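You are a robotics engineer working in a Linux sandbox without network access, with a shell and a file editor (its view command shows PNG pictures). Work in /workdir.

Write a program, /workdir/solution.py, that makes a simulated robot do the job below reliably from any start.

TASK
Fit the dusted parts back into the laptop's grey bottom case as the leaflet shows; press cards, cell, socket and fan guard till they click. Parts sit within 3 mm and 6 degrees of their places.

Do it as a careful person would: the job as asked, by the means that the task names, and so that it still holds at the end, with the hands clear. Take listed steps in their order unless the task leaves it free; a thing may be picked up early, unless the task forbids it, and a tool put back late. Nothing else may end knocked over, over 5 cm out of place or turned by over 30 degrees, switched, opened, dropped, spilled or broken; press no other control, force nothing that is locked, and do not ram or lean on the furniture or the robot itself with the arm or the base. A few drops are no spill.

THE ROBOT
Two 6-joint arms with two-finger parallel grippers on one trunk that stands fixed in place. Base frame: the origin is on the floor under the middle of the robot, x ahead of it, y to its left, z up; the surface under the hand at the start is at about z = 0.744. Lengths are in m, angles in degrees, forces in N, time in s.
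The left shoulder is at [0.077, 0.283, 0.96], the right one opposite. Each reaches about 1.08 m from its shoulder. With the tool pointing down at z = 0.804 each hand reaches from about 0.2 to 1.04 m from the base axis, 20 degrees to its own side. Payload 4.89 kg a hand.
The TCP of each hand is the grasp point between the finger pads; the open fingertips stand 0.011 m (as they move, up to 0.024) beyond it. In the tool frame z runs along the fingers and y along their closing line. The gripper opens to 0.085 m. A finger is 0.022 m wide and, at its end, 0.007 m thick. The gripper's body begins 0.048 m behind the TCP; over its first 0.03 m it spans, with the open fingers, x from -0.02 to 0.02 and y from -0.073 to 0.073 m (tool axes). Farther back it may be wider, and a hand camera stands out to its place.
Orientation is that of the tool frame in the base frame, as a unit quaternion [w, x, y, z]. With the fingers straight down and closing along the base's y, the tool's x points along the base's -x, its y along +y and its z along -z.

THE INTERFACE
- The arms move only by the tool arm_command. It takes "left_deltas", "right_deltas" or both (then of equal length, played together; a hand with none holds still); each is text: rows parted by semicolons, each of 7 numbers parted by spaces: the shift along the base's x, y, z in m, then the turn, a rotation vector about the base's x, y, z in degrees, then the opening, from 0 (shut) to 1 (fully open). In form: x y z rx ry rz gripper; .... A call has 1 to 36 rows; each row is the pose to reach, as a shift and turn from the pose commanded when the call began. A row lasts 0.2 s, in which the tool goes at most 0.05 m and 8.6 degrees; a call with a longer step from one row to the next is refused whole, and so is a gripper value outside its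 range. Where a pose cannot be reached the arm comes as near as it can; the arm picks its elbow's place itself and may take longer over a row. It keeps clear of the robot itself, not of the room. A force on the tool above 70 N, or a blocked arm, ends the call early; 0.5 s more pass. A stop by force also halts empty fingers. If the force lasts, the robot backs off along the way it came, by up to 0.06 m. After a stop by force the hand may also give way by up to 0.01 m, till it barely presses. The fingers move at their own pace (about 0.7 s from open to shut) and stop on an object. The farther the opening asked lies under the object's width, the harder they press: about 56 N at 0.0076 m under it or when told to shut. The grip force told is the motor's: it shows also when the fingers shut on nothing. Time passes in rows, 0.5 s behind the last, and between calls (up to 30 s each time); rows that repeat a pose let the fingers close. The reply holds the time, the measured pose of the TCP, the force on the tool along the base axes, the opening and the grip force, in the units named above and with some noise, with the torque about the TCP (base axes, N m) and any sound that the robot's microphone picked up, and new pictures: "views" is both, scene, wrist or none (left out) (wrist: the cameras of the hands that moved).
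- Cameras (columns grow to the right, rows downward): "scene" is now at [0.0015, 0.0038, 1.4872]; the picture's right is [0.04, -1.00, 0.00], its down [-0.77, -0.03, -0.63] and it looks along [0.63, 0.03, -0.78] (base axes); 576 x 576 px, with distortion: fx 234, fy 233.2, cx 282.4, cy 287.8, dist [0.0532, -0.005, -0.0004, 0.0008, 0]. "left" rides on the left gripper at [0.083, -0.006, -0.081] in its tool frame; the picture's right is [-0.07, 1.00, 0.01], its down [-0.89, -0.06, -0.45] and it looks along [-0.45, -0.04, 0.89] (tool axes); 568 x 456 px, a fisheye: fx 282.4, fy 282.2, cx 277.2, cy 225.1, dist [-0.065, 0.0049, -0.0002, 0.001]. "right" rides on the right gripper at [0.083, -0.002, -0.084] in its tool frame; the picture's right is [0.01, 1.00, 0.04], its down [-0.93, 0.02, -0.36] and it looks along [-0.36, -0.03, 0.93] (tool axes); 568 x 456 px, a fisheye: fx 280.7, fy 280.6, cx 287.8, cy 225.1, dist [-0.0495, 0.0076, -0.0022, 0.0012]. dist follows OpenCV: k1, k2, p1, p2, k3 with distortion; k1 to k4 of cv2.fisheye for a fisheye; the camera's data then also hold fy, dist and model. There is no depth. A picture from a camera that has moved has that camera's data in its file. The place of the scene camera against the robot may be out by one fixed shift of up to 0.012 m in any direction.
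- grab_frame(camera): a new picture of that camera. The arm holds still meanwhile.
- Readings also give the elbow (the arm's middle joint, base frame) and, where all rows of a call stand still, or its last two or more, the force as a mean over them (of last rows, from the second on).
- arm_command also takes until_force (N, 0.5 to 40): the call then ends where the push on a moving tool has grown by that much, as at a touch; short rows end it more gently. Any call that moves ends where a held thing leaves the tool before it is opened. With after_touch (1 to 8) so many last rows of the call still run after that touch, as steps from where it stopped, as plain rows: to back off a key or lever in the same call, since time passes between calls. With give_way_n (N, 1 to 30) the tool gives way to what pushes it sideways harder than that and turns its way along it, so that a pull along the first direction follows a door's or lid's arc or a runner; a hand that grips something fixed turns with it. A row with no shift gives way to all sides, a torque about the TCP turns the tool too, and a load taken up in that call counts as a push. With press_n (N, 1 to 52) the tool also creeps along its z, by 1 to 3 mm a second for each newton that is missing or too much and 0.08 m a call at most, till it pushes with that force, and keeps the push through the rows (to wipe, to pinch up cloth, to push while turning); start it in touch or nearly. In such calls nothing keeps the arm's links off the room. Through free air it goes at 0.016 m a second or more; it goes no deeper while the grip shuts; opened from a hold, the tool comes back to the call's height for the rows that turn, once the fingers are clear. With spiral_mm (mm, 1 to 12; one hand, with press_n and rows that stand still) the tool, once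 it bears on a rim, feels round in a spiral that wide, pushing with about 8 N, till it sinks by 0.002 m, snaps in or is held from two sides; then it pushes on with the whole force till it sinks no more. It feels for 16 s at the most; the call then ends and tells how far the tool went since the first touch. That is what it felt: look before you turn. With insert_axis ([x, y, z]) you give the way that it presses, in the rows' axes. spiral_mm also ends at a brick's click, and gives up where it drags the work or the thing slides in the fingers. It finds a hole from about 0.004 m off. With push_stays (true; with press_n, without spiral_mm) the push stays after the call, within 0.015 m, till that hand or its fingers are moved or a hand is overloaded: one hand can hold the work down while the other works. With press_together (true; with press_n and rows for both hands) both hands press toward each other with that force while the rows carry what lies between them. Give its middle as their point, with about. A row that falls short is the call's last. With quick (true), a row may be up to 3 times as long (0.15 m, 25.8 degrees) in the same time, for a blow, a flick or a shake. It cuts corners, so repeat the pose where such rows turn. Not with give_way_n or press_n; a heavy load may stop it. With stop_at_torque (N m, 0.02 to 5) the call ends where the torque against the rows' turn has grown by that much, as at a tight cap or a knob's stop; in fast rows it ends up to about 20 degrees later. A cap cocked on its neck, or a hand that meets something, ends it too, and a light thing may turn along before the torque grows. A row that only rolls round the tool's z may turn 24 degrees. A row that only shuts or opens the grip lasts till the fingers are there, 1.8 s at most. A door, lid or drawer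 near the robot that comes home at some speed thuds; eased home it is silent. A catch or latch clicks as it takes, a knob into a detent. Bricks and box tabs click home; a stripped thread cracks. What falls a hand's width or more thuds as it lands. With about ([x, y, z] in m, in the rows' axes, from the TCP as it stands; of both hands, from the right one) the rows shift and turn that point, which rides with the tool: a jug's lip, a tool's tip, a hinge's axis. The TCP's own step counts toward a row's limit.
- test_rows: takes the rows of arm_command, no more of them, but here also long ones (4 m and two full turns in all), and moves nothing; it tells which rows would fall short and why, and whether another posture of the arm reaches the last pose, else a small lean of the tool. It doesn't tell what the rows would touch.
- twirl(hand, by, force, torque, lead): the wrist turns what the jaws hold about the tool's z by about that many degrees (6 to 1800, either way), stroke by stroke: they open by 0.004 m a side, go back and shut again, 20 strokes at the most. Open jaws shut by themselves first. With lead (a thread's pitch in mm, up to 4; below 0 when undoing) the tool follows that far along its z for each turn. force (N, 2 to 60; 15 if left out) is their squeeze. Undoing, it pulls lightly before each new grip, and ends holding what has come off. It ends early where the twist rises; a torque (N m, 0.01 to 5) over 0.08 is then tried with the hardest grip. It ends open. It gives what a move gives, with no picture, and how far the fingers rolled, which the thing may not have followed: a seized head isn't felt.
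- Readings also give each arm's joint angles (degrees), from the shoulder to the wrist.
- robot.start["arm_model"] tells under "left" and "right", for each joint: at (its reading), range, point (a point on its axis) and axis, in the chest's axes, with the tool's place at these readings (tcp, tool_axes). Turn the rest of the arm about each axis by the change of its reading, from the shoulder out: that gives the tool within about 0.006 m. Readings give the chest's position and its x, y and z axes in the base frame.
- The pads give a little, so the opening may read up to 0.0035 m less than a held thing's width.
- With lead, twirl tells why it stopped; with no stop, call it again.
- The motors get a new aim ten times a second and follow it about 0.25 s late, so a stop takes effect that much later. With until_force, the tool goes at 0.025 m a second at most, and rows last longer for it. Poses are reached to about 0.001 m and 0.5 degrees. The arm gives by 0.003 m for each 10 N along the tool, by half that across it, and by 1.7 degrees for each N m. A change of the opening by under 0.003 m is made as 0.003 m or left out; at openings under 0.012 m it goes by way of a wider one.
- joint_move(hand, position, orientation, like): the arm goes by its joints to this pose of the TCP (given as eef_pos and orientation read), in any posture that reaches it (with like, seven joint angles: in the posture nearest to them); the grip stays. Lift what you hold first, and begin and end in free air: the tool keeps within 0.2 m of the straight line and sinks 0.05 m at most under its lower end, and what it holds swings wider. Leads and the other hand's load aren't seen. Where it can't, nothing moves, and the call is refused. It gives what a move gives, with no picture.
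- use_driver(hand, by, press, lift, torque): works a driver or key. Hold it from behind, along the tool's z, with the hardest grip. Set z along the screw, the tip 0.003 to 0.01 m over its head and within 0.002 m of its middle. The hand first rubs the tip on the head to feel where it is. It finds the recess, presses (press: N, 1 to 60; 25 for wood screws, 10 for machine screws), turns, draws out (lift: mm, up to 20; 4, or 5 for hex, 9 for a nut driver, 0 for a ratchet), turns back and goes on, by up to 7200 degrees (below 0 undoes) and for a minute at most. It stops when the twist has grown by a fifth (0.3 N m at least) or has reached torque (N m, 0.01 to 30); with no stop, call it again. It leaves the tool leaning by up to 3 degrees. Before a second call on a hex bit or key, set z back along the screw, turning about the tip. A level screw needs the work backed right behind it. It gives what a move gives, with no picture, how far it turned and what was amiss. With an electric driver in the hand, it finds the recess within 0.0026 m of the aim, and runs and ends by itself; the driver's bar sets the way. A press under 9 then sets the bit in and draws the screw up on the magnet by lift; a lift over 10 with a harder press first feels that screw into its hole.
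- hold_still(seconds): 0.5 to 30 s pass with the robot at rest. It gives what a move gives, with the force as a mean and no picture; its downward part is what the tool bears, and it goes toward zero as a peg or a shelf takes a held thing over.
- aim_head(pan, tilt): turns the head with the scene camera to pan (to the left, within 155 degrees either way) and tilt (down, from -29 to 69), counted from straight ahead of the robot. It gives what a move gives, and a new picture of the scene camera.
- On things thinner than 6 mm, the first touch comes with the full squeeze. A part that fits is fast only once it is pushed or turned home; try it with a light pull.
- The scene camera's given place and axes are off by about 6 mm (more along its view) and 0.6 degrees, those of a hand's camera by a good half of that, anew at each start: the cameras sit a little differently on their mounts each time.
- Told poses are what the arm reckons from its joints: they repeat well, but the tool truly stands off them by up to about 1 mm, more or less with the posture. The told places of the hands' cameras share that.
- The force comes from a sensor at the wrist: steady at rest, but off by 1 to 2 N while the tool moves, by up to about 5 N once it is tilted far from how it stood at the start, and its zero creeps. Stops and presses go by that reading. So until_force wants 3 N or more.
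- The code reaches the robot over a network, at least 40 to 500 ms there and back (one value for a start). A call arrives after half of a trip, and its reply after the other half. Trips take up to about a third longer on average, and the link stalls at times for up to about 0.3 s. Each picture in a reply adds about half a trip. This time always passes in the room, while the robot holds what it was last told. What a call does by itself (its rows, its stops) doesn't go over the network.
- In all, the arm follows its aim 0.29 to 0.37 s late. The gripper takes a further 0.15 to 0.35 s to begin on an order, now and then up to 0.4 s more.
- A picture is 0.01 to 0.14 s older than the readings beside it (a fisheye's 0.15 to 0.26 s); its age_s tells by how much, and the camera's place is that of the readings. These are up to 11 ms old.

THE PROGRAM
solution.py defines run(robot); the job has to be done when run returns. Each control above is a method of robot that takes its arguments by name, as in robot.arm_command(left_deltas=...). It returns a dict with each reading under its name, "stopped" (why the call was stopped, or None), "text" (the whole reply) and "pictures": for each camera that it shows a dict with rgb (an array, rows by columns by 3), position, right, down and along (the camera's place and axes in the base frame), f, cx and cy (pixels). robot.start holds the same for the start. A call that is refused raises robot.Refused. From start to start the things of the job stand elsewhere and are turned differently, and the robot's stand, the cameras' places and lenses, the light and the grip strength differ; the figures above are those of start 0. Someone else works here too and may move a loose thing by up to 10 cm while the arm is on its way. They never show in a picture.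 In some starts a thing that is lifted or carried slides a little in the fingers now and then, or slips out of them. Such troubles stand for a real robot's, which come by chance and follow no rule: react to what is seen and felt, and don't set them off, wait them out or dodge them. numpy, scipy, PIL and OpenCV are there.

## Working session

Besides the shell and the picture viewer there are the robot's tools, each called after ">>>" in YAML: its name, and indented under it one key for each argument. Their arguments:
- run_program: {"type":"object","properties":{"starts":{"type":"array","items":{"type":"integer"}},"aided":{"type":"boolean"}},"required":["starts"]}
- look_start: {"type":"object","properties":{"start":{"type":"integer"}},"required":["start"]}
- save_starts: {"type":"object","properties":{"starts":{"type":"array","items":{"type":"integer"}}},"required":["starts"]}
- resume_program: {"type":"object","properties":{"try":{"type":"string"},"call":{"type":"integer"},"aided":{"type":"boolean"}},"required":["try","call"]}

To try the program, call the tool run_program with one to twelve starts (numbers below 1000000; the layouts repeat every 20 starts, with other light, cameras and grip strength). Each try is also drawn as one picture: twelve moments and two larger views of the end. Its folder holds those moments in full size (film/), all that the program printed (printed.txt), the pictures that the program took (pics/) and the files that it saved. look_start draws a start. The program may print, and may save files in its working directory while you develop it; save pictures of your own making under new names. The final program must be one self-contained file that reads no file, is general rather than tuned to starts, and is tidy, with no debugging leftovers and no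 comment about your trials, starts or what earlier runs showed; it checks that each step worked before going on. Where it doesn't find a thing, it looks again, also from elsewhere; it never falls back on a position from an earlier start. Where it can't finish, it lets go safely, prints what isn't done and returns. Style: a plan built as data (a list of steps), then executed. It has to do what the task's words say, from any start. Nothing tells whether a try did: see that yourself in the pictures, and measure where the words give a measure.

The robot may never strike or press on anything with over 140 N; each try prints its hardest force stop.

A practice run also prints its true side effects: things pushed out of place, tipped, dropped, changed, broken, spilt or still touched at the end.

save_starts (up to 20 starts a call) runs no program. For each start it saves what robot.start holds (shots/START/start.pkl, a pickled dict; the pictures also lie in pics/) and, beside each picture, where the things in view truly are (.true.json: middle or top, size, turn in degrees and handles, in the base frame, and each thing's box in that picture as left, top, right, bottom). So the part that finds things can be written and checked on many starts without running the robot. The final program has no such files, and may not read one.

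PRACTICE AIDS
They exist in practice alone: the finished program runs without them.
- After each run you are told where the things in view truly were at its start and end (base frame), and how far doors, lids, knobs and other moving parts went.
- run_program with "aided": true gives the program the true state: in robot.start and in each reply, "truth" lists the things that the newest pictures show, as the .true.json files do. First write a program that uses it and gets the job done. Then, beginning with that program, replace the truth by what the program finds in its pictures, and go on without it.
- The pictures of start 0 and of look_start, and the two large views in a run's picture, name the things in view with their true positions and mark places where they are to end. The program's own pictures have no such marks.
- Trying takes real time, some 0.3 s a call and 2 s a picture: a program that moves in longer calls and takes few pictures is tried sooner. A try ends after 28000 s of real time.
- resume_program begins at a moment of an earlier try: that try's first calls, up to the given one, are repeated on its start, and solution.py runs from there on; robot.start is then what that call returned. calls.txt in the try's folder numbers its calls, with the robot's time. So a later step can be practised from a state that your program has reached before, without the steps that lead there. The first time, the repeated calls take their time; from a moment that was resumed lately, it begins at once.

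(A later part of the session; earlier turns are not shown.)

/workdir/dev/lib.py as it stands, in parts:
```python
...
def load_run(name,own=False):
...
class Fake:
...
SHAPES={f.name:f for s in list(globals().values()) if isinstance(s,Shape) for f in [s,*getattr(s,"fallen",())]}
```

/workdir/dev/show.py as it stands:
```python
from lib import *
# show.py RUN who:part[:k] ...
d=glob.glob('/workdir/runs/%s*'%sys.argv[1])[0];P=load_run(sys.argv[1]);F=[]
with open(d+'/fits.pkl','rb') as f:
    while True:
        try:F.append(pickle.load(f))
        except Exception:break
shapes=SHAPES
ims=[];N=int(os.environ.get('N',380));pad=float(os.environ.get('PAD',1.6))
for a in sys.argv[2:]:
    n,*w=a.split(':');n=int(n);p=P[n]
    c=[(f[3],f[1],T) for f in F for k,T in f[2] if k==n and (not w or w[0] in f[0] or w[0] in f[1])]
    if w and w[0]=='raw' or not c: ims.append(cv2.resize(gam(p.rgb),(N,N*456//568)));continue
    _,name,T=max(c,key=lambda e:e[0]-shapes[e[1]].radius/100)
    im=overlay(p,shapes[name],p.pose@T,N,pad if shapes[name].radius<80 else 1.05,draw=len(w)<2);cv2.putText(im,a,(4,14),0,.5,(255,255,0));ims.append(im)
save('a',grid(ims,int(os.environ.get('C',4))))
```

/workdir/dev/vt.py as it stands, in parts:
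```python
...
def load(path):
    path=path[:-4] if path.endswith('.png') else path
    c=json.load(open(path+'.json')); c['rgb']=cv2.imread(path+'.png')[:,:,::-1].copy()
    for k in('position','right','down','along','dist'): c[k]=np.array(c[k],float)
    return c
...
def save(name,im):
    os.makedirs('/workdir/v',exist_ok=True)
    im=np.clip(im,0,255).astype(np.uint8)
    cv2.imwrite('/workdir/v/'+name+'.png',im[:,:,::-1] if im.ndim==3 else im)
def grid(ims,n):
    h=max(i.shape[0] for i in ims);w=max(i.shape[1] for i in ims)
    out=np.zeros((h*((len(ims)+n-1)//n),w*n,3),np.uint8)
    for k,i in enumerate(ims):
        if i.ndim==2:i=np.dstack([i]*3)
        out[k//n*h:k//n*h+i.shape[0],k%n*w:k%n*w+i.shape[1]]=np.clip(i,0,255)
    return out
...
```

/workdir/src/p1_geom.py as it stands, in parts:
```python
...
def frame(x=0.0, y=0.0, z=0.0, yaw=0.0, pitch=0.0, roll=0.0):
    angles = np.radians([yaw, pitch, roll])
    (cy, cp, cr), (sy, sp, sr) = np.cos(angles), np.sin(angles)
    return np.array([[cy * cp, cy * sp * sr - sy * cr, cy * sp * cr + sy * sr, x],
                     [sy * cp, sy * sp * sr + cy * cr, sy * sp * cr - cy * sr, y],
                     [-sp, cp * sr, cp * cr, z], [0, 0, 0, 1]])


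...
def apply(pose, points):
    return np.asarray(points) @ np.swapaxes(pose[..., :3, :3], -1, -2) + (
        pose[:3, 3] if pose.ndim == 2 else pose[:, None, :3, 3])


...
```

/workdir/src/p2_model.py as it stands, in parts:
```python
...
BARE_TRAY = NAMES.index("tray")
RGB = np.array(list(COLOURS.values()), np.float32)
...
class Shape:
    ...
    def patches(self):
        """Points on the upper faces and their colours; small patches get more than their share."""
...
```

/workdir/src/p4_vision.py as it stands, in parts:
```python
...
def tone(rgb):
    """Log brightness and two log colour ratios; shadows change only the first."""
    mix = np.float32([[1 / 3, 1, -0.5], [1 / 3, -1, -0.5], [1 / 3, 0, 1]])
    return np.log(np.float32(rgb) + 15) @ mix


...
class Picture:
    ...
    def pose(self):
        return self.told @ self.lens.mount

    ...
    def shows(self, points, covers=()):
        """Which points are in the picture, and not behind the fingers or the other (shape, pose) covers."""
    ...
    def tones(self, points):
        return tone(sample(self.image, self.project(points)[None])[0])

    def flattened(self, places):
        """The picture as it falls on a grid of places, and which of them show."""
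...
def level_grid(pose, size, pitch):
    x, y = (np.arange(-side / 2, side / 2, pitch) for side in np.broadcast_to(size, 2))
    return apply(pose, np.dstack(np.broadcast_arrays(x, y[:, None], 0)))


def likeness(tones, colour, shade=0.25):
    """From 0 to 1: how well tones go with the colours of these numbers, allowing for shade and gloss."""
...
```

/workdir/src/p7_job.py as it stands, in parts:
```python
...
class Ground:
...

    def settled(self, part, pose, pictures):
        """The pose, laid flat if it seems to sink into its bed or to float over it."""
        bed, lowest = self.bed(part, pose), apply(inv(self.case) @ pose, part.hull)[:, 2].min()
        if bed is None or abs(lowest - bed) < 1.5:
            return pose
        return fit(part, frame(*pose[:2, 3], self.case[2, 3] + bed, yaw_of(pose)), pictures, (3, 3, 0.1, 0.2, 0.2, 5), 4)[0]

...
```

```bash
cd /workdir/dev; N=6 C=3 python show.py 053_start166 30:raw 44:raw 76:raw 84:raw 119:raw 120:raw; grep -n 'measure\|FIND' ../runs/053_start166/log.txt | sed -n 1,200p | grep 'FIND\|processor' | cut -c1-140 | awk '{k=$5; if(k!=p) print; p=k}'
```

```text
4: FIND_CASE floor 746.19 mount -0.77 -2.59 -2.43 -0.16 0.13 -0.13
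19: FIND mainboard at [-254. -140.    8.] tilt 0
34: FIND mainboard at [-253. -138.    7.] tilt 0
52:  measure processor pics [44, 45] at [ 876.2 -398.4  747.9] yaw 38.8 tilt 0.1 e 0.26 c 0.37
61:  measure processor pics [46, 47] at [ 876.  -397.4  748.9] yaw -140.8 tilt 0.0 e 0.28 c 0.40
70:  measure processor pics [56, 57] at [ 859.  -377.4  752.3] yaw 129.0 tilt 15.5 e 0.29 c 0.36
79:  measure processor pics [58, 59] at [ 875.7 -397.9  748.3] yaw 40.1 tilt 3.0 e 0.30 c 0.33
88:  measure processor pics [60, 61] at [ 859.2 -377.2  755. ] yaw 129.7 tilt 0.0 e 0.26 c 0.34
97:  measure processor pics [62, 63] at [ 858.9 -377.4  748.2] yaw 128.7 tilt 3.3 e 0.29 c 0.38
100:  measure processor, upside down pics [62, 63] at [ 881.4 -398.5  734.4] yaw 124.0 tilt 10.4 e 0.17 c 0.13
103:  measure processor pics [62, 63] at [ 873.4 -394.8  754.9] yaw 37.9 tilt 0.0 e 0.24 c 0.57
106:  measure processor, upside down pics [62, 63] at [ 873.6 -395.1  756.3] yaw 35.5 tilt 0.0 e 0.16 c 0.13
109:  measure processor pics [62, 63] at [ 857.8 -378.3  748.8] yaw 128.8 tilt 30.1 e 0.29 c 0.23
112:  measure processor, upside down pics [62, 63] at [ 876.2 -399.3  756.6] yaw 128.1 tilt 30.3 e 0.33 c 0.14
115:  measure processor pics [64, 65] at [ 875.7 -397.8  748.9] yaw 39.7 tilt 3.0 e 0.29 c 0.33
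118:  measure processor, upside down pics [64, 65] at [ 881.4 -397.3  733. ] yaw 128.9 tilt 0.0 e 0.20 c 0.16
121:  measure processor pics [64, 65] at [ 875.5 -397.3  754.8] yaw 37.6 tilt 0.0 e 0.24 c 0.49
124:  measure processor, upside down pics [64, 65] at [ 876.4 -397.6  755.4] yaw 127.2 tilt 0.0 e 0.17 c 0.10
127:  measure processor pics [64, 65] at [ 876.7 -396.4  752.8] yaw 37.1 tilt 21.3 e 0.29 c 0.56
130:  measure processor, upside down pics [64, 65] at [ 879.4 -398.7  747.5] yaw 128.8 tilt 31.2 e 0.32 c 0.17
133:  measure processor pics [66, 67] at [ 858.6 -377.3  748.9] yaw 128.7 tilt 3.0 e 0.29 c 0.38
136:  measure processor, upside down pics [66, 67] at [ 875.4 -399.1  749.2] yaw 129.3 tilt 7.3 e 0.19 c 0.14
139:  measure processor pics [66, 67] at [ 872.9 -394.6  755.5] yaw 38.1 tilt 0.0 e 0.23 c 0.57
142:  measure processor, upside down pics [66, 67] at [ 873.1 -395.   757.1] yaw 35.2 tilt 0.0 e 0.16 c 0.13
145:  measure processor pics [66, 67] at [ 858.8 -377.2  752.6] yaw 129.0 tilt 14.3 e 0.29 c 0.36
148:  measure processor, upside down pics [66, 67] at [ 875.7 -399.1  757.7] yaw 128.4 tilt 30.7 e 0.35 c 0.14
151:  measure processor pics [76, 77] at [671.1  91.5 749.7] yaw 89.8 tilt 0.0 e 0.76 c 0.97
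154:  measure processor, upside down pics [76, 77] at [670.5  90.8 750.4] yaw 0.3 tilt 5.9 e 0.47 c 0.11
157: FIND processor at [-134. -173.    3.] tilt 0
173:  measure processor pics [82, 83] at [926.   29.2 751.8] yaw -83.2 tilt 0.0 e 0.48 c 0.65
188: FIND fan at [-385.  -41.   -4.] tilt 0
203: FIND fan at [-85.   3.   8.] tilt 11
239: FIND fan guard at [-273. -156.    4.] tilt 0
```

View /workdir/v/a.png

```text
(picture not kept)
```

```bash
cd /workdir/dev; cat show.py | head -40; N=500 C=3 python show.py 053_start166 30:raw 76:raw 84:raw 119:raw 120:raw 82:raw
```

```text
from lib import *
# show.py RUN who:part[:k] ...
d=glob.glob('/workdir/runs/%s*'%sys.argv[1])[0];P=load_run(sys.argv[1]);F=[]
with open(d+'/fits.pkl','rb') as f:
    while True:
        try:F.append(pickle.load(f))
        except Exception:break
shapes=SHAPES
ims=[];N=int(os.environ.get('N',380));pad=float(os.environ.get('PAD',1.6))
for a in sys.argv[2:]:
    n,*w=a.split(':');n=int(n);p=P[n]
    c=[(f[3],f[1],T) for f in F for k,T in f[2] if k==n and (not w or w[0] in f[0] or w[0] in f[1])]
    if w and w[0]=='raw' or not c: ims.append(cv2.resize(gam(p.rgb),(N,N*456//568)));continue
    _,name,T=max(c,key=lambda e:e[0]-shapes[e[1]].radius/100)
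    im=overlay(p,shapes[name],p.pose@T,N,pad if shapes[name].radius<80 else 1.05,draw=len(w)<2);cv2.putText(im,a,(4,14),0,.5,(255,255,0));ims.append(im)
save('a',grid(ims,int(os.environ.get('C',4))))
```

View /workdir/v/a.png

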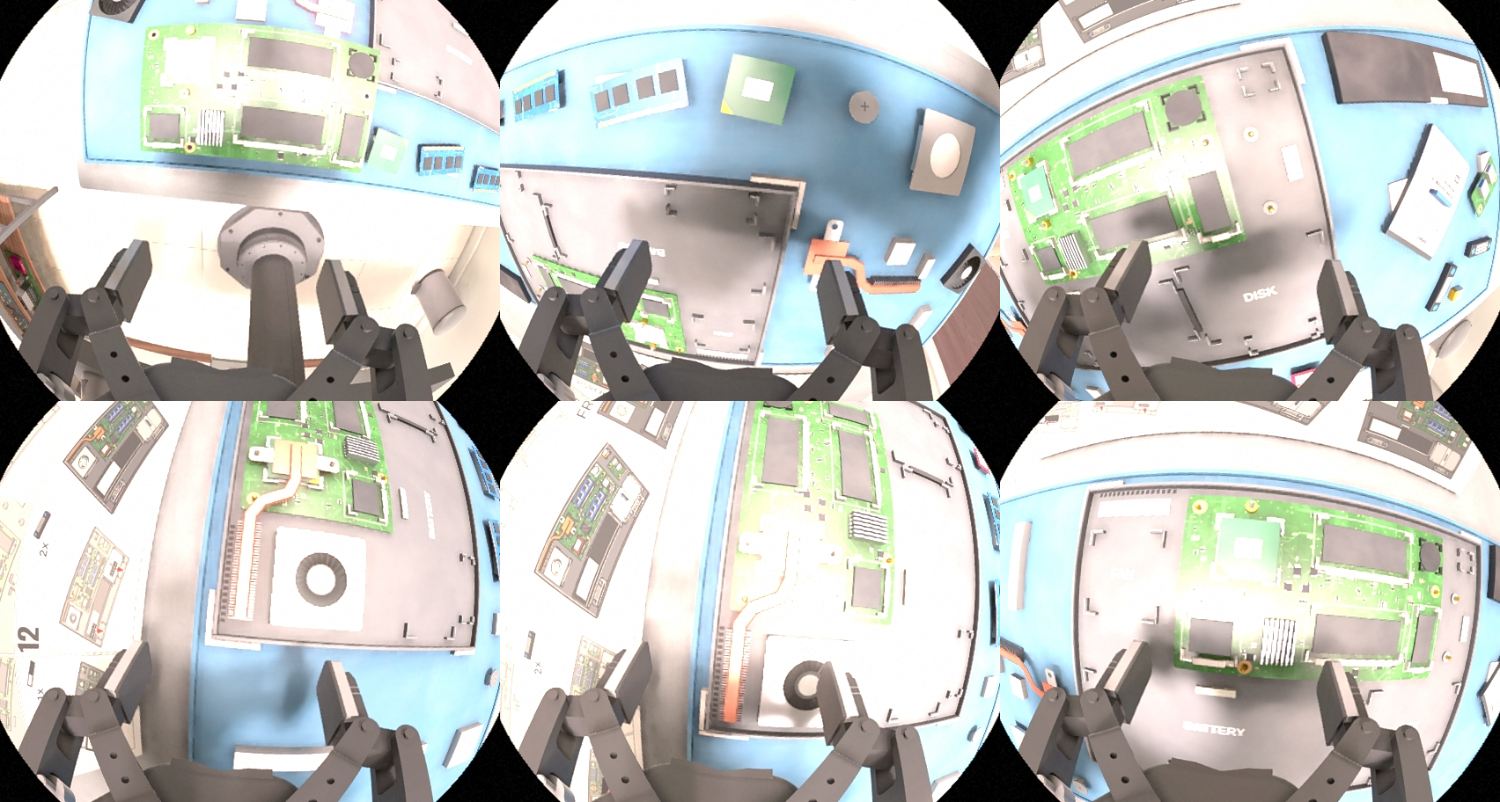

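```bash
cd /workdir/dev; cat lib.py | head -70; cat > t47.py <<'E'
from lib import *
for d in sorted(glob.glob('/workdir/runs/053*')+glob.glob('/workdir/runs/050*')+glob.glob('/workdir/runs/039*')):
    P=load_run(d.split('/')[-1]);o=[]
    for side in ('left','right'):
        Q=[p for p in P[:200] if p.side==side]
        s=[(p.rgb[100:300,180:390].min(2)>245).mean() for p in Q];m=[np.median(p.rgb[100:300,180:390]) for p in Q]
        o.append('%s sat max %.2f p80 %.2f med %d'%(side,max(s),np.percentile(s,80),np.median(m)))
    print(d[-12:],*o)
E
python t47.py
```

```text
import re,glob,pickle,json,os,time,sys
for _f in sorted(glob.glob('/workdir/src/p*.py')): exec(compile(open(_f).read(),_f,'exec'))
from vt import save,grid,gam
np.set_printoptions(precision=2,suppress=True,linewidth=200)
def cal4():
    out=[];L={s:Lens() for s in('left','right')}
    for k,p in enumerate(pickle.load(open('/workdir/dev/cal4.pkl','rb'))):
        T=np.eye(4);T[:3,:3]=p['R'];T[:3,3]=p['p']*1000
        q=Picture(p,L[p['side']],[(gripper_shape(85),T)]);q.side=p['side'];q.k=k;q.tool=T;out.append(q)
    return out
def overlay(pic,shape,pose,n=420,pad=1.15,centre=None,rad=None,draw=True):
    c=apply(pose,[0,0,shape.height/2] if centre is None else centre);d=unit(c-pic.eye);u=unit(np.cross(pic.pose[:3,1],d));v=np.cross(d,u);r=(rad or shape.radius)*pad
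    t=np.linspace(-r,r,n);X=c+t[None,:,None]*u+t[:,None,None]*v
    uv=np.float32(pic.project(X));im=gam(cv2.remap(pic.rgb,uv[...,0],uv[...,1],cv2.INTER_CUBIC))
    among=np.flatnonzero(pic.shows(apply(pose,shape.edge_points)))
    if len(among) and draw:
        among,_,ch=shape.edges_seen(apply(inv(pose),pic.eye),among)
        def pr(P):
            q=apply(pose,P)-pic.eye;q=q/(q@d)[:,None]*norm(c-pic.eye)+pic.eye-c
            return np.int32((np.c_[q@u,q@v]+r)/(2*r)*(n-1)*16)
        for a,b,s in zip(pr(shape.edge_points[among]-shape.edge_ways[among]*.3),pr(shape.edge_points[among]+shape.edge_ways[among]*.3),norm(ch)>55):
            cv2.line(im,tuple(a),tuple(b),(255,0,255) if s else (255,0,0),1,cv2.LINE_AA,4)
    return im
def near(P,pose,shape,d=170,n=99):
    c=apply(pose,[0,0,shape.height])
    return sorted([p for p in P if norm(p.eye-c)<d and p.shows(apply(pose,shape.edge_points)).mean()>(0.6 if shape.radius<50 else 0.15)],key=lambda p:norm(p.eye-c))[:n]
def dims(shape,pose,pics,reach=3,maxd=180,only=None):
    "per solid: outward shift of each side, z of top and bottom"
    rows=[]
    for p in pics:
        pl,st,an,am=edge_candidates(p,shape,pose,reach,())
        k=norm(apply(pose,shape.edge_points[am])-p.eye)<maxd
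        rows.append((pl[k],st[k],an[k],am[k]))
    pl,st,an,am=[np.concatenate(c) for c in zip(*rows)]
    for n,s in enumerate(shape.solids):
        k=shape.edge_solid[am]==n
        if k.sum()<5 or (only and n not in only): continue
        w=shape.edge_ways[am[k]];o=np.c_[w[:,1],-w[:,0]];A=an[k];top=abs(shape.edge_points[am[k],2]-s.top)<1e-6
        out=(A[:,:2]*o).sum(1);isx=abs(o[:,0])>.7
        J=np.c_[A[:,0],A[:,1],out*isx/2,out*~isx/2,A[:,2]*~top,A[:,2]*top];x=np.zeros(6)
        for sp in np.geomspace(reach/2,.5,12):
            b=st[k]*np.exp(-.5*((pl[k]-(J@x)[:,None])/sp)**2);b0=b.max(1);b/=b.sum(1,keepdims=True)+.4
            x=np.linalg.solve((J.T*b.sum(1))@J+np.eye(6)*.3,J.T@(b*pl[k]).sum(1))
        c=s.outline.mean(0);sz=np.ptp(s.outline,axis=0) if len(s.outline)<5 else np.full(2,2*norm((s.outline[0]+s.outline[1])/2-c))
        print('  %2d %-6s %s c %7.2f %7.2f  size %6.2f %6.2f  z %5.2f %5.2f | d'%(n,s.colour,'box ' if len(s.outline)<5 else 'disc',*(np.r_[c,sz,s.bottom,s.top]+x)),x,'n',k.sum(),'ag %.2f/%.2f'%(b0[top].mean(),b0[~top].mean() if (~top).any() else 0))
S4=dict(MAINBOARD=(855,288,766,135),PROCESSOR=(607,157,762,91),PIPE=(711,331,754,-88),FAN=(674,400,754,-163),BATTERY=(886,-295,754,88),DISK=(773,-268,758,96),SPEAKER=(668,-192,754,91),PORTS=(781,-358,762,100),GUARD=(625,292,761,-81),MEMORY=(611,77,762,101),WIRELESS=(620,-102,762,-107),FLASH=(619,-165,762,90),CELL=(610,215,762,0),SOCKET=(634,-248,754,134),CASE=(788.1,21.9,759,-88.3))
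def load_run(name,own=False):
    d=glob.glob('/workdir/runs/%s*'%name)[0];out=[];L={}
    with open(d+'/pics.pkl','rb') as f:
        while True:
            try: r=pickle.load(f)
            except Exception: break
            p=Picture.__new__(Picture);p.__dict__.update(r);p.rgb=cv2.imdecode(r['png'],1);p.png=None;p.fisheye=True;p.n=len(out)
            p.lens=L.setdefault(p.side,Lens());p.lens.mount=r['mount'];p.lens.gain=r['gain'];p.hand=p.tool;p.riders=[(gripper_shape(p.width),np.eye(4))];out.append(p)
    return out
def mosaic(Q,pose,z,x0,x1,y0,y1,res=0.2,sig=35,gain=200):
    from mv import ticks
    xs=np.arange(x0,x1-1e-6,res)+res/2;ys=(np.arange(y0,y1-1e-6,res)+res/2)[::-1]
    X=apply(pose,np.dstack(np.broadcast_arrays(xs,ys[:,None],z)).reshape(-1,3)).reshape(len(ys),len(xs),3)
    acc=0;W=0
    for p in Q:
        c=X[5::10,5::10];m=cv2.resize(np.float32(p.shows(c.reshape(-1,3)).reshape(c.shape[:2])),X.shape[1::-1])>.99
        if not m.any(): continue
        w=m*np.exp(-(norm(X[...,:2]-p.eye[:2])/sig)**2)+1e-30
        im=np.log(np.float32(sample(p.rgb,p.project(X)))+10);im-=cv2.resize(cv2.GaussianBlur(cv2.resize(im.mean(2),None,fx=.1,fy=.1),(0,0),1/res),X.shape[1::-1])[...,None]
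        acc=acc+im*w[...,None];W=W+w
    return ticks(np.clip(128+gain*acc/W[...,None],0,255).astype(np.uint8),res,((x0+x1)/2,(y0+y1)/2),step=10 if res>.15 else 5)
TN={'dusted mainboard':'MAINBOARD','laptop processor':'PROCESSOR','copper heat pipe':'PIPE','laptop fan':'FAN','laptop battery':'BATTERY','laptop disk':'DISK','laptop speaker':'SPEAKER','port board':'PORTS','steel fan guard':'GUARD','laptop memory card':'MEMORY','wireless card':'WIRELESS','flash card':'FLASH','clock cell':'CELL','charging socket':'SOCKET'}
class Fake:
    def __init__(s,k): s.start=pickle.load(open(f'/workdir/shots/{k}/start.pkl','rb'))
039_start100 left sat max 0.10 p80 0.01 med 92 right sat max 0.10 p80 0.00 med 101
039_start101 left sat max 0.08 p80 0.01 med 91 right sat max 0.02 p80 0.00 med 89
039_start102 left sat max 0.08 p80 0.00 med 96 right sat max 0.04 p80 0.00 med 81
039_start103 left sat max 0.06 p80 0.02 med 88 right sat max 0.02 p80 0.00 med 84
039_start104 left sat max 0.12 p80 0.02 med 88 right sat max 0.09 p80 0.01 med 102
039_start105 left sat max 0.06 p80 0.00 med 92 right sat max 0.06 p80 0.00 med 81
039_start106 left sat max 0.19 p80 0.03 med 97 right sat max 0.01 p80 0.00 med 92
039_start107 left sat max 0.13 p80 0.02 med 90 right sat max 0.02 p80 0.00 med 97
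039_start108 left sat max 0.10 p80 0.00 med 84 right sat max 0.09 p80 0.00 med 90
039_start109 left sat max 0.01 p80 0.00 med 79 right sat max 0.11 p80 0.00 med 96
039_start110 left sat max 0.09 p80 0.00 med 72 right sat max 0.15 p80 0.02 med 97
039_start111 left sat max 0.09 p80 0.00 med 87 right sat max 0.04 p80 0.00 med 99
050_start140 left sat max 0.04 p80 0.00 med 68 right sat max 0.04 p80 0.01 med 98
050_start141 left sat max 0.18 p80 0.00 med 100 right sat max 0.25 p80 0.05 med 139
050_start142 left sat max 0.14 p80 0.00 med 79 right sat max 0.02 p80 0.00 med 99
050_start143 left sat max 0.02 p80 0.00 med 91 right sat max 0.07 p80 0.00 med 95
050_start144 left sat max 0.09 p80 0.00 med 82 right sat max 0.10 p80 0.04 med 128
050_start145 left sat max 0.02 p80 0.00 med 92 right sat max 0.03 p80 0.00 med 77
050_start146 left sat max 0.16 p80 0.02 med 83 right sat max 0.00 p80 0.00 med 94
050_start147 left sat max 0.09 p80 0.00 med 81 right sat max 0.17 p80 0.04 med 128
050_start148 left sat max 0.00 p80 0.00 med 77 right sat max 0.02 p80 0.00 med 89
050_start149 left sat max 0.00 p80 0.00 med 70 right sat max 0.10 p80 0.00 med 89
050_start150 left sat max 0.07 p80 0.00 med 63 right sat max 0.01 p80 0.00 med 78
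050_start151 left sat max 0.17 p80 0.00 med 92 right sat max 0.25 p80 0.00 med 101
053_start112 left sat max 0.02 p80 0.00 med 85 right sat max 0.09 p80 0.01 med 97
053_start160 left sat max 0.07 p80 0.02 med 98 right sat max 0.17 p80 0.01 med 104
053_start161 left sat max 0.11 p80 0.03 med 96 right sat max 0.01 p80 0.00 med 77
053_start162 left sat max 0.11 p80 0.00 med 98 right sat max 0.00 p80 0.00 med 90
053_start163 left sat max 0.00 p80 0.00 med 89 right sat max 0.00 p80 0.00 med 68
053_start164 left sat max 0.16 p80 0.03 med 96 right sat max 0.04 p80 0.00 med 85
053_start165 left sat max 0.33 p80 0.05 med 108 right sat max 0.06 p80 0.00 med 98
053_start166 left sat max 0.57 p80 0.23 med 175 right sat max 0.04 p80 0.01 med 99
053_start167 left sat max 0.02 p80 0.00 med 74 right sat max 0.02 p80 0.00 med 87
053_start168 left sat max 0.10 p80 0.00 med 82 right sat max 0.06 p80 0.01 med 94
053_start169 left sat max 0.04 p80 0.00 med 69 right sat max 0.05 p80 0.01 med 87
053_start178 left sat max 0.01 p80 0.00 med 75 right sat max 0.00 p80 0.00 med 85
```

```bash
cd /workdir/dev; sed -n 70,120p lib.py; cat > t48.py <<'E'
from lib import *
from multiprocessing import Pool
def one(d):
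    P=load_run(d.split('/')[-1]);o=[];F=[]
    with open(d+'/fits.pkl','rb') as f:
        while True:
            try:F.append(pickle.load(f))
            except Exception:break
    case=pickle.load(open(d+'/state_p.pkl','rb'))['case']
    for side in ('left','right'):
        Q=[p for p in P if p.side==side][:12]
        g=np.median(Q[0].flattened(level_grid(case,150,4))[0])
        tr=[]
        for p in Q:
            im,sh=p.flattened(level_grid(case@frame(0,-42,-4.5),(840,330),4));t=tone(im[sh])
            t=t[likeness(t,BARE_TRAY,shade=2)>.5];tr.append(np.median(t[:,0])-tone(RGB)[BARE_TRAY,0])
        offs=[]
        for who,name,ps,sc in F:
            if who in('pick','check') and sc>.45:
                for n,T in ps:
                    if P[n].side==side:
                        s=SHAPES[name];pts=apply(P[n].pose@T,s.patches[0]);k=P[n].shows(pts)
                        if k.sum()>5: offs.append(np.median((P[n].tones(pts)-tone(RGB)[s.patches[1]])[k,0]))
        o.append('%s case %.2f tray %.2f (%.2f) parts %s all %.2f'%(side[0],np.log((g+15)/135),np.median(tr),np.std(tr),np.percentile(offs,[10,50,90]),np.log(np.mean([np.median(p.rgb[60:330,100:470]) for p in Q])/120)))
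    return d[-12:]+' '+' | '.join(o)
with Pool(8) as p: print('\n'.join(p.map(one,sorted(glob.glob('/workdir/runs/053*')+glob.glob('/workdir/runs/050*')))))
E
python t48.py
```

```text
    def __init__(s,k): s.start=pickle.load(open(f'/workdir/shots/{k}/start.pkl','rb'))
    def grab_frame(s,camera): return s.start
def layout(s):
    seen={}
    for c in ['scene','left','right']:
        for t in json.load(open(f'/workdir/shots/{s}/pics/000_{c}.true.json'))['things']: seen[t['name'],tuple(t['centre'])]=t
    T=list(seen.values());by={t['name']:t for t in T}
    rel={'laptop processor':(-0.137,-0.131),'flash card':(0.185,-0.127),'wireless card':(0.122,-0.132)}
    A=np.array([complex(*v) for v in rel.values()]);B=np.array([complex(*by[k]['centre'][:2]) for k in rel])
    r=np.sum((B-B.mean())*np.conj(A-A.mean()));r/=abs(r);c=B.mean()+r*(complex(0.004,0.042)-A.mean())
    return frame(c.real*1000,c.imag*1000,by['flash card']['foot_top_z'][0]*1000-3.5,np.degrees(np.angle(r))),[(globals()[TN[t['name']]],frame(*np.array(t['centre'])*1000,t['yaw'])@frame(z=-t['size'][2]*500),t['tilt']) for t in T if t['name'] in TN]
def load_fits(name):
    F=[]
    with open(glob.glob('/workdir/runs/%s*'%name)[0]+'/fits.pkl','rb') as f:
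        while True:
            try:F.append(pickle.load(f))
            except Exception:return F
SHAPES={f.name:f for s in list(globals().values()) if isinstance(s,Shape) for f in [s,*getattr(s,"fallen",())]}
050_start140 l case -0.05 tray -0.18 (0.12) parts [-0.72 -0.2   0.29] all -0.31 | r case 0.08 tray -0.17 (0.07) parts [-0.63  0.01  0.36] all -0.08
050_start141 l case 0.08 tray 0.12 (0.11) parts [-0.63  0.03  0.43] all -0.00 | r case 0.37 tray 0.13 (0.08) parts [-0.5   0.14  0.53] all 0.17
050_start142 l case -0.09 tray -0.10 (0.15) parts [-0.72 -0.08  0.34] all -0.23 | r case -0.08 tray -0.09 (0.07) parts [-0.68 -0.05  0.3 ] all -0.07
050_start143 l case -0.06 tray -0.13 (0.09) parts [-0.06  0.18  0.33] all -0.19 | r case -0.06 tray -0.15 (0.06) parts [-0.73 -0.1   0.4 ] all -0.12
050_start144 l case -0.08 tray -0.00 (0.14) parts [-0.75 -0.1   0.41] all -0.11 | r case 0.20 tray 0.10 (0.10) parts [-0.47  0.13  0.42] all 0.11
050_start145 l case -0.32 tray -0.18 (0.16) parts [-0.83  0.05  0.38] all -0.27 | r case -0.09 tray -0.22 (0.10) parts [-0.74 -0.23  0.26] all -0.16
050_start146 l case 0.02 tray -0.02 (0.17) parts [-0.68  0.    0.37] all -0.15 | r case -0.02 tray -0.17 (0.09) parts [-0.65 -0.17  0.29] all -0.14
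050_start147 l case -0.07 tray -0.06 (0.12) parts [-0.59  0.06  0.44] all -0.14 | r case 0.07 tray 0.01 (0.09) parts [-0.48  0.14  0.49] all 0.08
050_start148 l case 0.00 tray -0.17 (0.10) parts [-0.83 -0.28  0.35] all -0.27 | r case -0.24 tray -0.24 (0.04) parts [-0.73 -0.1   0.38] all -0.21
050_start149 l case -0.09 tray -0.28 (0.12) parts [-0.94 -0.27  0.35] all -0.32 | r case 0.04 tray -0.20 (0.09) parts [-0.78 -0.1   0.36] all -0.18
050_start150 l case -0.06 tray -0.23 (0.17) parts [-0.86 -0.2   0.29] all -0.34 | r case -0.17 tray -0.28 (0.07) parts [-0.82 -0.21  0.25] all -0.26
050_start151 l case 0.05 tray 0.00 (0.16) parts [-0.65 -0.02  0.4 ] all -0.11 | r case 0.10 tray -0.01 (0.08) parts [-0.55 -0.03  0.38] all -0.04
053_start112 l case -0.05 tray -0.16 (0.13) parts [-0.82 -0.14  0.4 ] all -0.23 | r case -0.14 tray -0.05 (0.09) parts [-0.45 -0.12  0.14] all -0.04
053_start160 l case 0.16 tray -0.05 (0.13) parts [-0.69  0.09  0.57] all -0.08 | r case 0.09 tray -0.11 (0.09) parts [-0.67 -0.    0.32] all -0.05
053_start161 l case 0.06 tray -0.02 (0.09) parts [-0.6   0.03  0.53] all -0.07 | r case -0.09 tray -0.30 (0.07) parts [-0.59 -0.25  0.12] all -0.28
053_start162 l case 0.02 tray -0.05 (0.13) parts [-0.54  0.05  0.42] all -0.13 | r case -0.00 tray -0.13 (0.10) parts [-0.67 -0.22  0.05] all -0.10
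053_start163 l case -0.10 tray -0.12 (0.12) parts [0.13 0.2  0.27] all -0.22 | r case -0.24 tray -0.41 (0.10) parts [-1.08 -0.39  0.07] all -0.39
053_start164 l case 0.07 tray -0.07 (0.12) parts [-0.72 -0.01  0.61] all -0.10 | r case -0.04 tray -0.23 (0.10) parts [-0.71 -0.2   0.2 ] all -0.16
053_start165 l case -0.78 tray -0.02 (0.16) parts [-0.78  0.1   0.39] all -0.10 | r case -0.88 tray -0.15 (0.10) parts [-0.74 -0.13  0.3 ] all -0.08
053_start166 l case 0.06 tray 0.54 (0.13) parts [0.02 0.4  0.77] all 0.55 | r case -0.37 tray -0.11 (0.07) parts [-0.68 -0.08  0.29] all -0.07
053_start167 l case -0.25 tray -0.23 (0.15) parts [-0.78 -0.39  0.3 ] all -0.31 | r case -0.07 tray -0.29 (0.18) parts [-0.45 -0.11  0.36] all -0.19
053_start168 l case 0.07 tray -0.10 (0.11) parts [-0.71 -0.01  0.38] all -0.18 | r case 0.05 tray -0.17 (0.06) parts [-0.74 -0.15  0.4 ] all -0.09
053_start169 l case -0.10 tray -0.24 (0.14) parts [-0.75 -0.13  0.44] all -0.31 | r case -0.10 tray -0.26 (0.11) parts [-0.7  -0.13  0.34] all -0.25
053_start178 l case -0.49 tray -0.12 (0.14) parts [-0.68 -0.21  0.43] all -0.22 | r case -0.25 tray -0.24 (0.09) parts [-0.82 -0.19  0.24] all -0.24
```

>>> save_starts:
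  starts: [166,106,146,141,1006,1026,1046,1066,1086,1106,1126,1146,1166,1186,1206,1226,1246,1266,1286,1306]

```text
shots/166: start.pkl, pics/000_scene.true.json, pics/000_right.true.json, pics/000_left.true.json
shots/106: start.pkl, pics/000_scene.true.json, pics/000_right.true.json, pics/000_left.true.json
shots/146: start.pkl, pics/000_scene.true.json, pics/000_right.true.json, pics/000_left.true.json
shots/141: start.pkl, pics/000_scene.true.json, pics/000_right.true.json, pics/000_left.true.json
shots/1006: start.pkl, pics/000_scene.true.json, pics/000_right.true.json, pics/000_left.true.json
shots/1026: start.pkl, pics/000_scene.true.json, pics/000_right.true.json, pics/000_left.true.json
shots/1046: start.pkl, pics/000_scene.true.json, pics/000_right.true.json, pics/000_left.true.json
shots/1066: start.pkl, pics/000_scene.true.json, pics/000_right.true.json, pics/000_left.true.json
shots/1086: start.pkl, pics/000_scene.true.json, pics/000_right.true.json, pics/000_left.true.json
shots/1106: start.pkl, pics/000_scene.true.json, pics/000_right.true.json, pics/000_left.true.json
shots/1126: start.pkl, pics/000_scene.true.json, pics/000_right.true.json, pics/000_left.true.json
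shots/1146: start.pkl, pics/000_scene.true.json, pics/000_right.true.json, pics/000_left.true.json
shots/1166: start.pkl, pics/000_scene.true.json, pics/000_right.true.json, pics/000_left.true.json
shots/1186: start.pkl, pics/000_scene.true.json, pics/000_right.true.json, pics/000_left.true.json
shots/1206: start.pkl, pics/000_scene.true.json, pics/000_right.true.json, pics/000_left.true.json
shots/1226: start.pkl, pics/000_scene.true.json, pics/000_right.true.json, pics/000_left.true.json
shots/1246: start.pkl, pics/000_scene.true.json, pics/000_right.true.json, pics/000_left.true.json
shots/1266: start.pkl, pics/000_scene.true.json, pics/000_right.true.json, pics/000_left.true.json
shots/1286: start.pkl, pics/000_scene.true.json, pics/000_right.true.json, pics/000_left.true.json
shots/1306: start.pkl, pics/000_scene.true.json, pics/000_right.true.json, pics/000_left.true.json
```

```bash
cd /workdir/dev; cat > t49.py <<'E'
from lib import *
ims=[]
for s in [166,106,146,6]+list(range(1006,1307,20)):
    st=Fake(s).start;im=st['pictures']['left']['rgb'];ims.append(cv2.resize(im,(284,228)));cv2.putText(ims[-1],str(s),(4,14),0,.5,(255,255,0))
    print(s,[int(np.median(st['pictures'][c]['rgb'][60:330,100:470])) for c in('left','right','scene')],end='; ')
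save('a',grid(ims,5))
E
python t49.py
```

```text
166 [254, 142, 104]; 106 [128, 132, 97]; 146 [124, 114, 93]; 6 [127, 116, 104]; 1006 [152, 142, 121]; 1026 [153, 133, 77]; 1046 [125, 114, 90]; 1066 [129, 148, 108]; 1086 [133, 151, 115]; 1106 [135, 128, 81]; 1126 [136, 129, 98]; 1146 [130, 129, 87]; 1166 [115, 124, 85]; 1186 [142, 113, 95]; 1206 [187, 158, 98]; 1226 [125, 129, 93]; 1246 [143, 151, 108]; 1266 [126, 121, 91]; 1286 [118, 121, 101]; 1306 [108, 136, 96]; 
```

View /workdir/v/a.png

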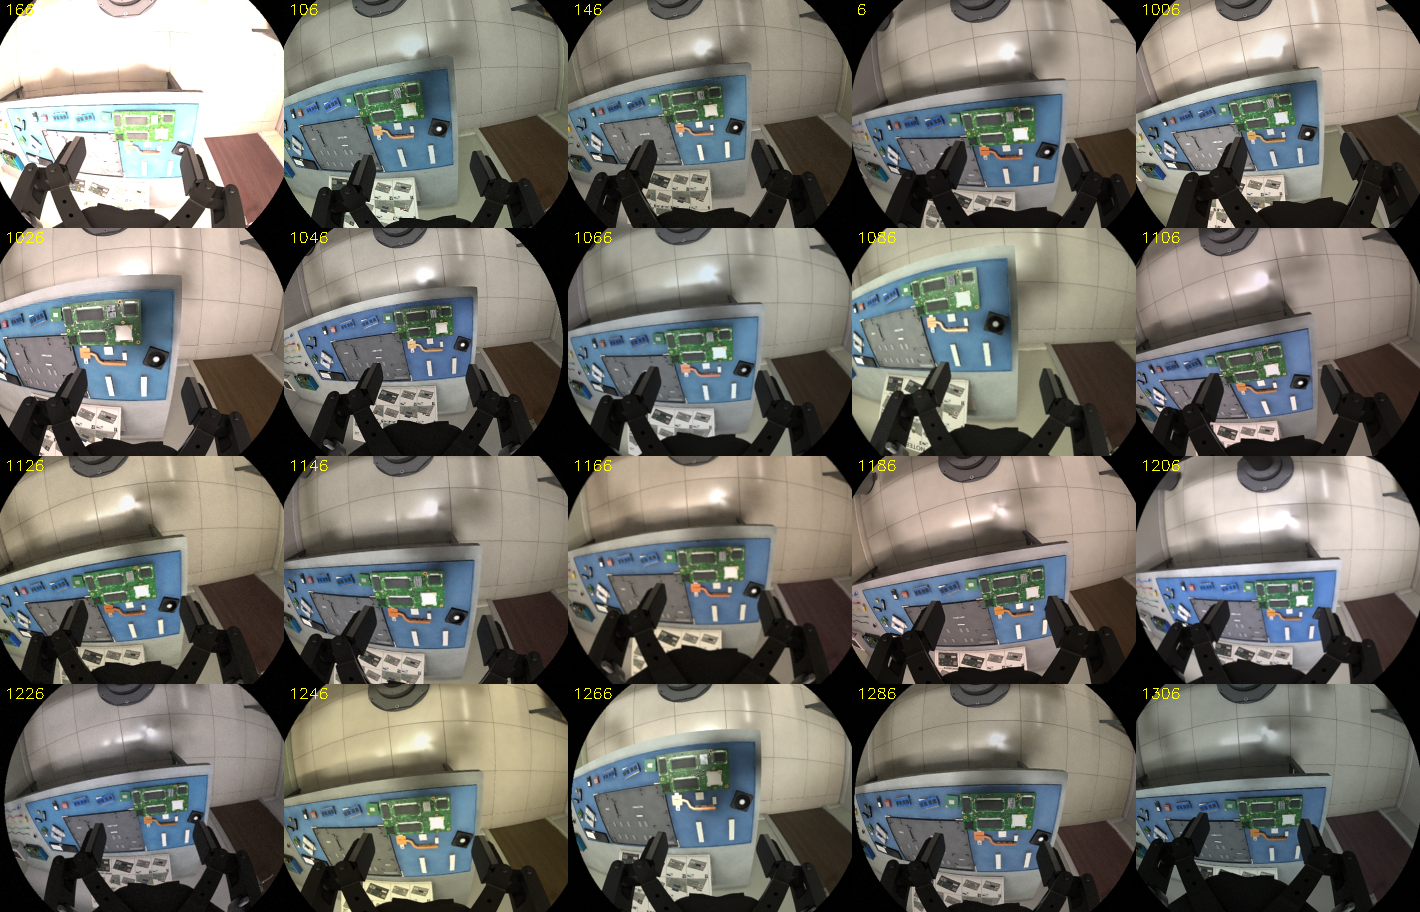

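>>> save_starts:
  starts: [2000,2001,2002,2003,2004,2005,2006,2007,2008,2009,2010,2011,2012,2013,2014,2015,2016,2017,2018,2019]

```text
shots/2000: start.pkl, pics/000_scene.true.json, pics/000_right.true.json, pics/000_left.true.json
shots/2001: start.pkl, pics/000_scene.true.json, pics/000_right.true.json, pics/000_left.true.json
shots/2002: start.pkl, pics/000_scene.true.json, pics/000_right.true.json, pics/000_left.true.json
shots/2003: start.pkl, pics/000_scene.true.json, pics/000_right.true.json, pics/000_left.true.json
shots/2004: start.pkl, pics/000_scene.true.json, pics/000_right.true.json, pics/000_left.true.json
shots/2005: start.pkl, pics/000_scene.true.json, pics/000_right.true.json, pics/000_left.true.json
shots/2006: start.pkl, pics/000_scene.true.json, pics/000_right.true.json, pics/000_left.true.json
shots/2007: start.pkl, pics/000_scene.true.json, pics/000_right.true.json, pics/000_left.true.json
shots/2008: start.pkl, pics/000_scene.true.json, pics/000_right.true.json, pics/000_left.true.json
shots/2009: start.pkl, pics/000_scene.true.json, pics/000_right.true.json, pics/000_left.true.json
shots/2010: start.pkl, pics/000_scene.true.json, pics/000_right.true.json, pics/000_left.true.json
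shots/2011: start.pkl, pics/000_scene.true.json, pics/000_right.true.json, pics/000_left.true.json
shots/2012: start.pkl, pics/000_scene.true.json, pics/000_right.true.json, pics/000_left.true.json
shots/2013: start.pkl, pics/000_scene.true.json, pics/000_right.true.json, pics/000_left.true.json
shots/2014: start.pkl, pics/000_scene.true.json, pics/000_right.true.json, pics/000_left.true.json
shots/2015: start.pkl, pics/000_scene.true.json, pics/000_right.true.json, pics/000_left.true.json
shots/2016: start.pkl, pics/000_scene.true.json, pics/000_right.true.json, pics/000_left.true.json
shots/2017: start.pkl, pics/000_scene.true.json, pics/000_right.true.json, pics/000_left.true.json
shots/2018: start.pkl, pics/000_scene.true.json, pics/000_right.true.json, pics/000_left.true.json
shots/2019: start.pkl, pics/000_scene.true.json, pics/000_right.true.json, pics/000_left.true.json
```

>>> save_starts:
  starts: [2020,2021,2022,2023,2024,2025,2026,2027,2028,2029,2030,2031,2032,2033,2034,2035,2036,2037,2038,2039]

```text
shots/2020: start.pkl, pics/000_scene.true.json, pics/000_right.true.json, pics/000_left.true.json
shots/2021: start.pkl, pics/000_scene.true.json, pics/000_right.true.json, pics/000_left.true.json
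shots/2022: start.pkl, pics/000_scene.true.json, pics/000_right.true.json, pics/000_left.true.json
shots/2023: start.pkl, pics/000_scene.true.json, pics/000_right.true.json, pics/000_left.true.json
shots/2024: start.pkl, pics/000_scene.true.json, pics/000_right.true.json, pics/000_left.true.json
shots/2025: start.pkl, pics/000_scene.true.json, pics/000_right.true.json, pics/000_left.true.json
shots/2026: start.pkl, pics/000_scene.true.json, pics/000_right.true.json, pics/000_left.true.json
shots/2027: start.pkl, pics/000_scene.true.json, pics/000_right.true.json, pics/000_left.true.json
shots/2028: start.pkl, pics/000_scene.true.json, pics/000_right.true.json, pics/000_left.true.json
shots/2029: start.pkl, pics/000_scene.true.json, pics/000_right.true.json, pics/000_left.true.json
shots/2030: start.pkl, pics/000_scene.true.json, pics/000_right.true.json, pics/000_left.true.json
shots/2031: start.pkl, pics/000_scene.true.json, pics/000_right.true.json, pics/000_left.true.json
shots/2032: start.pkl, pics/000_scene.true.json, pics/000_right.true.json, pics/000_left.true.json
shots/2033: start.pkl, pics/000_scene.true.json, pics/000_right.true.json, pics/000_left.true.json
shots/2034: start.pkl, pics/000_scene.true.json, pics/000_right.true.json, pics/000_left.true.json
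shots/2035: start.pkl, pics/000_scene.true.json, pics/000_right.true.json, pics/000_left.true.json
shots/2036: start.pkl, pics/000_scene.true.json, pics/000_right.true.json, pics/000_left.true.json
shots/2037: start.pkl, pics/000_scene.true.json, pics/000_right.true.json, pics/000_left.true.json
shots/2038: start.pkl, pics/000_scene.true.json, pics/000_right.true.json, pics/000_left.true.json
shots/2039: start.pkl, pics/000_scene.true.json, pics/000_right.true.json, pics/000_left.true.json
```

>>> save_starts:
  starts: [2040,2041,2042,2043,2044,2045,2046,2047,2048,2049,2050,2051,2052,2053,2054,2055,2056,2057,2058,2059]

```text
shots/2040: start.pkl, pics/000_scene.true.json, pics/000_right.true.json, pics/000_left.true.json
shots/2041: start.pkl, pics/000_scene.true.json, pics/000_right.true.json, pics/000_left.true.json
shots/2042: start.pkl, pics/000_scene.true.json, pics/000_right.true.json, pics/000_left.true.json
shots/2043: start.pkl, pics/000_scene.true.json, pics/000_right.true.json, pics/000_left.true.json
shots/2044: start.pkl, pics/000_scene.true.json, pics/000_right.true.json, pics/000_left.true.json
shots/2045: start.pkl, pics/000_scene.true.json, pics/000_right.true.json, pics/000_left.true.json
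shots/2046: start.pkl, pics/000_scene.true.json, pics/000_right.true.json, pics/000_left.true.json
shots/2047: start.pkl, pics/000_scene.true.json, pics/000_right.true.json, pics/000_left.true.json
shots/2048: start.pkl, pics/000_scene.true.json, pics/000_right.true.json, pics/000_left.true.json
shots/2049: start.pkl, pics/000_scene.true.json, pics/000_right.true.json, pics/000_left.true.json
shots/2050: start.pkl, pics/000_scene.true.json, pics/000_right.true.json, pics/000_left.true.json
shots/2051: start.pkl, pics/000_scene.true.json, pics/000_right.true.json, pics/000_left.true.json
shots/2052: start.pkl, pics/000_scene.true.json, pics/000_right.true.json, pics/000_left.true.json
shots/2053: start.pkl, pics/000_scene.true.json, pics/000_right.true.json, pics/000_left.true.json
shots/2054: start.pkl, pics/000_scene.true.json, pics/000_right.true.json, pics/000_left.true.json
shots/2055: start.pkl, pics/000_scene.true.json, pics/000_right.true.json, pics/000_left.true.json
shots/2056: start.pkl, pics/000_scene.true.json, pics/000_right.true.json, pics/000_left.true.json
shots/2057: start.pkl, pics/000_scene.true.json, pics/000_right.true.json, pics/000_left.true.json
shots/2058: start.pkl, pics/000_scene.true.json, pics/000_right.true.json, pics/000_left.true.json
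shots/2059: start.pkl, pics/000_scene.true.json, pics/000_right.true.json, pics/000_left.true.json
```

>>> save_starts:
  starts: [2060,2061,2062,2063,2064,2065,2066,2067,2068,2069,2070,2071,2072,2073,2074,2075,2076,2077,2078,2079]

```text
shots/2060: start.pkl, pics/000_scene.true.json, pics/000_right.true.json, pics/000_left.true.json
shots/2061: start.pkl, pics/000_scene.true.json, pics/000_right.true.json, pics/000_left.true.json
shots/2062: start.pkl, pics/000_scene.true.json, pics/000_right.true.json, pics/000_left.true.json
shots/2063: start.pkl, pics/000_scene.true.json, pics/000_right.true.json, pics/000_left.true.json
shots/2064: start.pkl, pics/000_scene.true.json, pics/000_right.true.json, pics/000_left.true.json
shots/2065: start.pkl, pics/000_scene.true.json, pics/000_right.true.json, pics/000_left.true.json
shots/2066: start.pkl, pics/000_scene.true.json, pics/000_right.true.json, pics/000_left.true.json
shots/2067: start.pkl, pics/000_scene.true.json, pics/000_right.true.json, pics/000_left.true.json
shots/2068: start.pkl, pics/000_scene.true.json, pics/000_right.true.json, pics/000_left.true.json
shots/2069: start.pkl, pics/000_scene.true.json, pics/000_right.true.json, pics/000_left.true.json
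shots/2070: start.pkl, pics/000_scene.true.json, pics/000_right.true.json, pics/000_left.true.json
shots/2071: start.pkl, pics/000_scene.true.json, pics/000_right.true.json, pics/000_left.true.json
shots/2072: start.pkl, pics/000_scene.true.json, pics/000_right.true.json, pics/000_left.true.json
shots/2073: start.pkl, pics/000_scene.true.json, pics/000_right.true.json, pics/000_left.true.json
shots/2074: start.pkl, pics/000_scene.true.json, pics/000_right.true.json, pics/000_left.true.json
shots/2075: start.pkl, pics/000_scene.true.json, pics/000_right.true.json, pics/000_left.true.json
shots/2076: start.pkl, pics/000_scene.true.json, pics/000_right.true.json, pics/000_left.true.json
shots/2077: start.pkl, pics/000_scene.true.json, pics/000_right.true.json, pics/000_left.true.json
shots/2078: start.pkl, pics/000_scene.true.json, pics/000_right.true.json, pics/000_left.true.json
shots/2079: start.pkl, pics/000_scene.true.json, pics/000_right.true.json, pics/000_left.true.json
```

>>> save_starts:
  starts: [2080,2081,2082,2083,2084,2085,2086,2087,2088,2089,2090,2091,2092,2093,2094,2095,2096,2097,2098,2099]

```text
shots/2080: start.pkl, pics/000_scene.true.json, pics/000_right.true.json, pics/000_left.true.json
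shots/2081: start.pkl, pics/000_scene.true.json, pics/000_right.true.json, pics/000_left.true.json
shots/2082: start.pkl, pics/000_scene.true.json, pics/000_right.true.json, pics/000_left.true.json
shots/2083: start.pkl, pics/000_scene.true.json, pics/000_right.true.json, pics/000_left.true.json
shots/2084: start.pkl, pics/000_scene.true.json, pics/000_right.true.json, pics/000_left.true.json
shots/2085: start.pkl, pics/000_scene.true.json, pics/000_right.true.json, pics/000_left.true.json
shots/2086: start.pkl, pics/000_scene.true.json, pics/000_right.true.json, pics/000_left.true.json
shots/2087: start.pkl, pics/000_scene.true.json, pics/000_right.true.json, pics/000_left.true.json
shots/2088: start.pkl, pics/000_scene.true.json, pics/000_right.true.json, pics/000_left.true.json
shots/2089: start.pkl, pics/000_scene.true.json, pics/000_right.true.json, pics/000_left.true.json
shots/2090: start.pkl, pics/000_scene.true.json, pics/000_right.true.json, pics/000_left.true.json
shots/2091: start.pkl, pics/000_scene.true.json, pics/000_right.true.json, pics/000_left.true.json
shots/2092: start.pkl, pics/000_scene.true.json, pics/000_right.true.json, pics/000_left.true.json
shots/2093: start.pkl, pics/000_scene.true.json, pics/000_right.true.json, pics/000_left.true.json
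shots/2094: start.pkl, pics/000_scene.true.json, pics/000_right.true.json, pics/000_left.true.json
shots/2095: start.pkl, pics/000_scene.true.json, pics/000_right.true.json, pics/000_left.true.json
shots/2096: start.pkl, pics/000_scene.true.json, pics/000_right.true.json, pics/000_left.true.json
shots/2097: start.pkl, pics/000_scene.true.json, pics/000_right.true.json, pics/000_left.true.json
shots/2098: start.pkl, pics/000_scene.true.json, pics/000_right.true.json, pics/000_left.true.json
shots/2099: start.pkl, pics/000_scene.true.json, pics/000_right.true.json, pics/000_left.true.json
```

>>> save_starts:
  starts: [2100,2101,2102,2103,2104,2105,2106,2107,2108,2109,2110,2111,2112,2113,2114,2115,2116,2117,2118,2119]

```text
shots/2100: start.pkl, pics/000_scene.true.json, pics/000_right.true.json, pics/000_left.true.json
shots/2101: start.pkl, pics/000_scene.true.json, pics/000_right.true.json, pics/000_left.true.json
shots/2102: start.pkl, pics/000_scene.true.json, pics/000_right.true.json, pics/000_left.true.json
shots/2103: start.pkl, pics/000_scene.true.json, pics/000_right.true.json, pics/000_left.true.json
shots/2104: start.pkl, pics/000_scene.true.json, pics/000_right.true.json, pics/000_left.true.json
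shots/2105: start.pkl, pics/000_scene.true.json, pics/000_right.true.json, pics/000_left.true.json
shots/2106: start.pkl, pics/000_scene.true.json, pics/000_right.true.json, pics/000_left.true.json
shots/2107: start.pkl, pics/000_scene.true.json, pics/000_right.true.json, pics/000_left.true.json
shots/2108: start.pkl, pics/000_scene.true.json, pics/000_right.true.json, pics/000_left.true.json
shots/2109: start.pkl, pics/000_scene.true.json, pics/000_right.true.json, pics/000_left.true.json
shots/2110: start.pkl, pics/000_scene.true.json, pics/000_right.true.json, pics/000_left.true.json
shots/2111: start.pkl, pics/000_scene.true.json, pics/000_right.true.json, pics/000_left.true.json
shots/2112: start.pkl, pics/000_scene.true.json, pics/000_right.true.json, pics/000_left.true.json
shots/2113: start.pkl, pics/000_scene.true.json, pics/000_right.true.json, pics/000_left.true.json
shots/2114: start.pkl, pics/000_scene.true.json, pics/000_right.true.json, pics/000_left.true.json
shots/2115: start.pkl, pics/000_scene.true.json, pics/000_right.true.json, pics/000_left.true.json
shots/2116: start.pkl, pics/000_scene.true.json, pics/000_right.true.json, pics/000_left.true.json
shots/2117: start.pkl, pics/000_scene.true.json, pics/000_right.true.json, pics/000_left.true.json
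shots/2118: start.pkl, pics/000_scene.true.json, pics/000_right.true.json, pics/000_left.true.json
shots/2119: start.pkl, pics/000_scene.true.json, pics/000_right.true.json, pics/000_left.true.json
```

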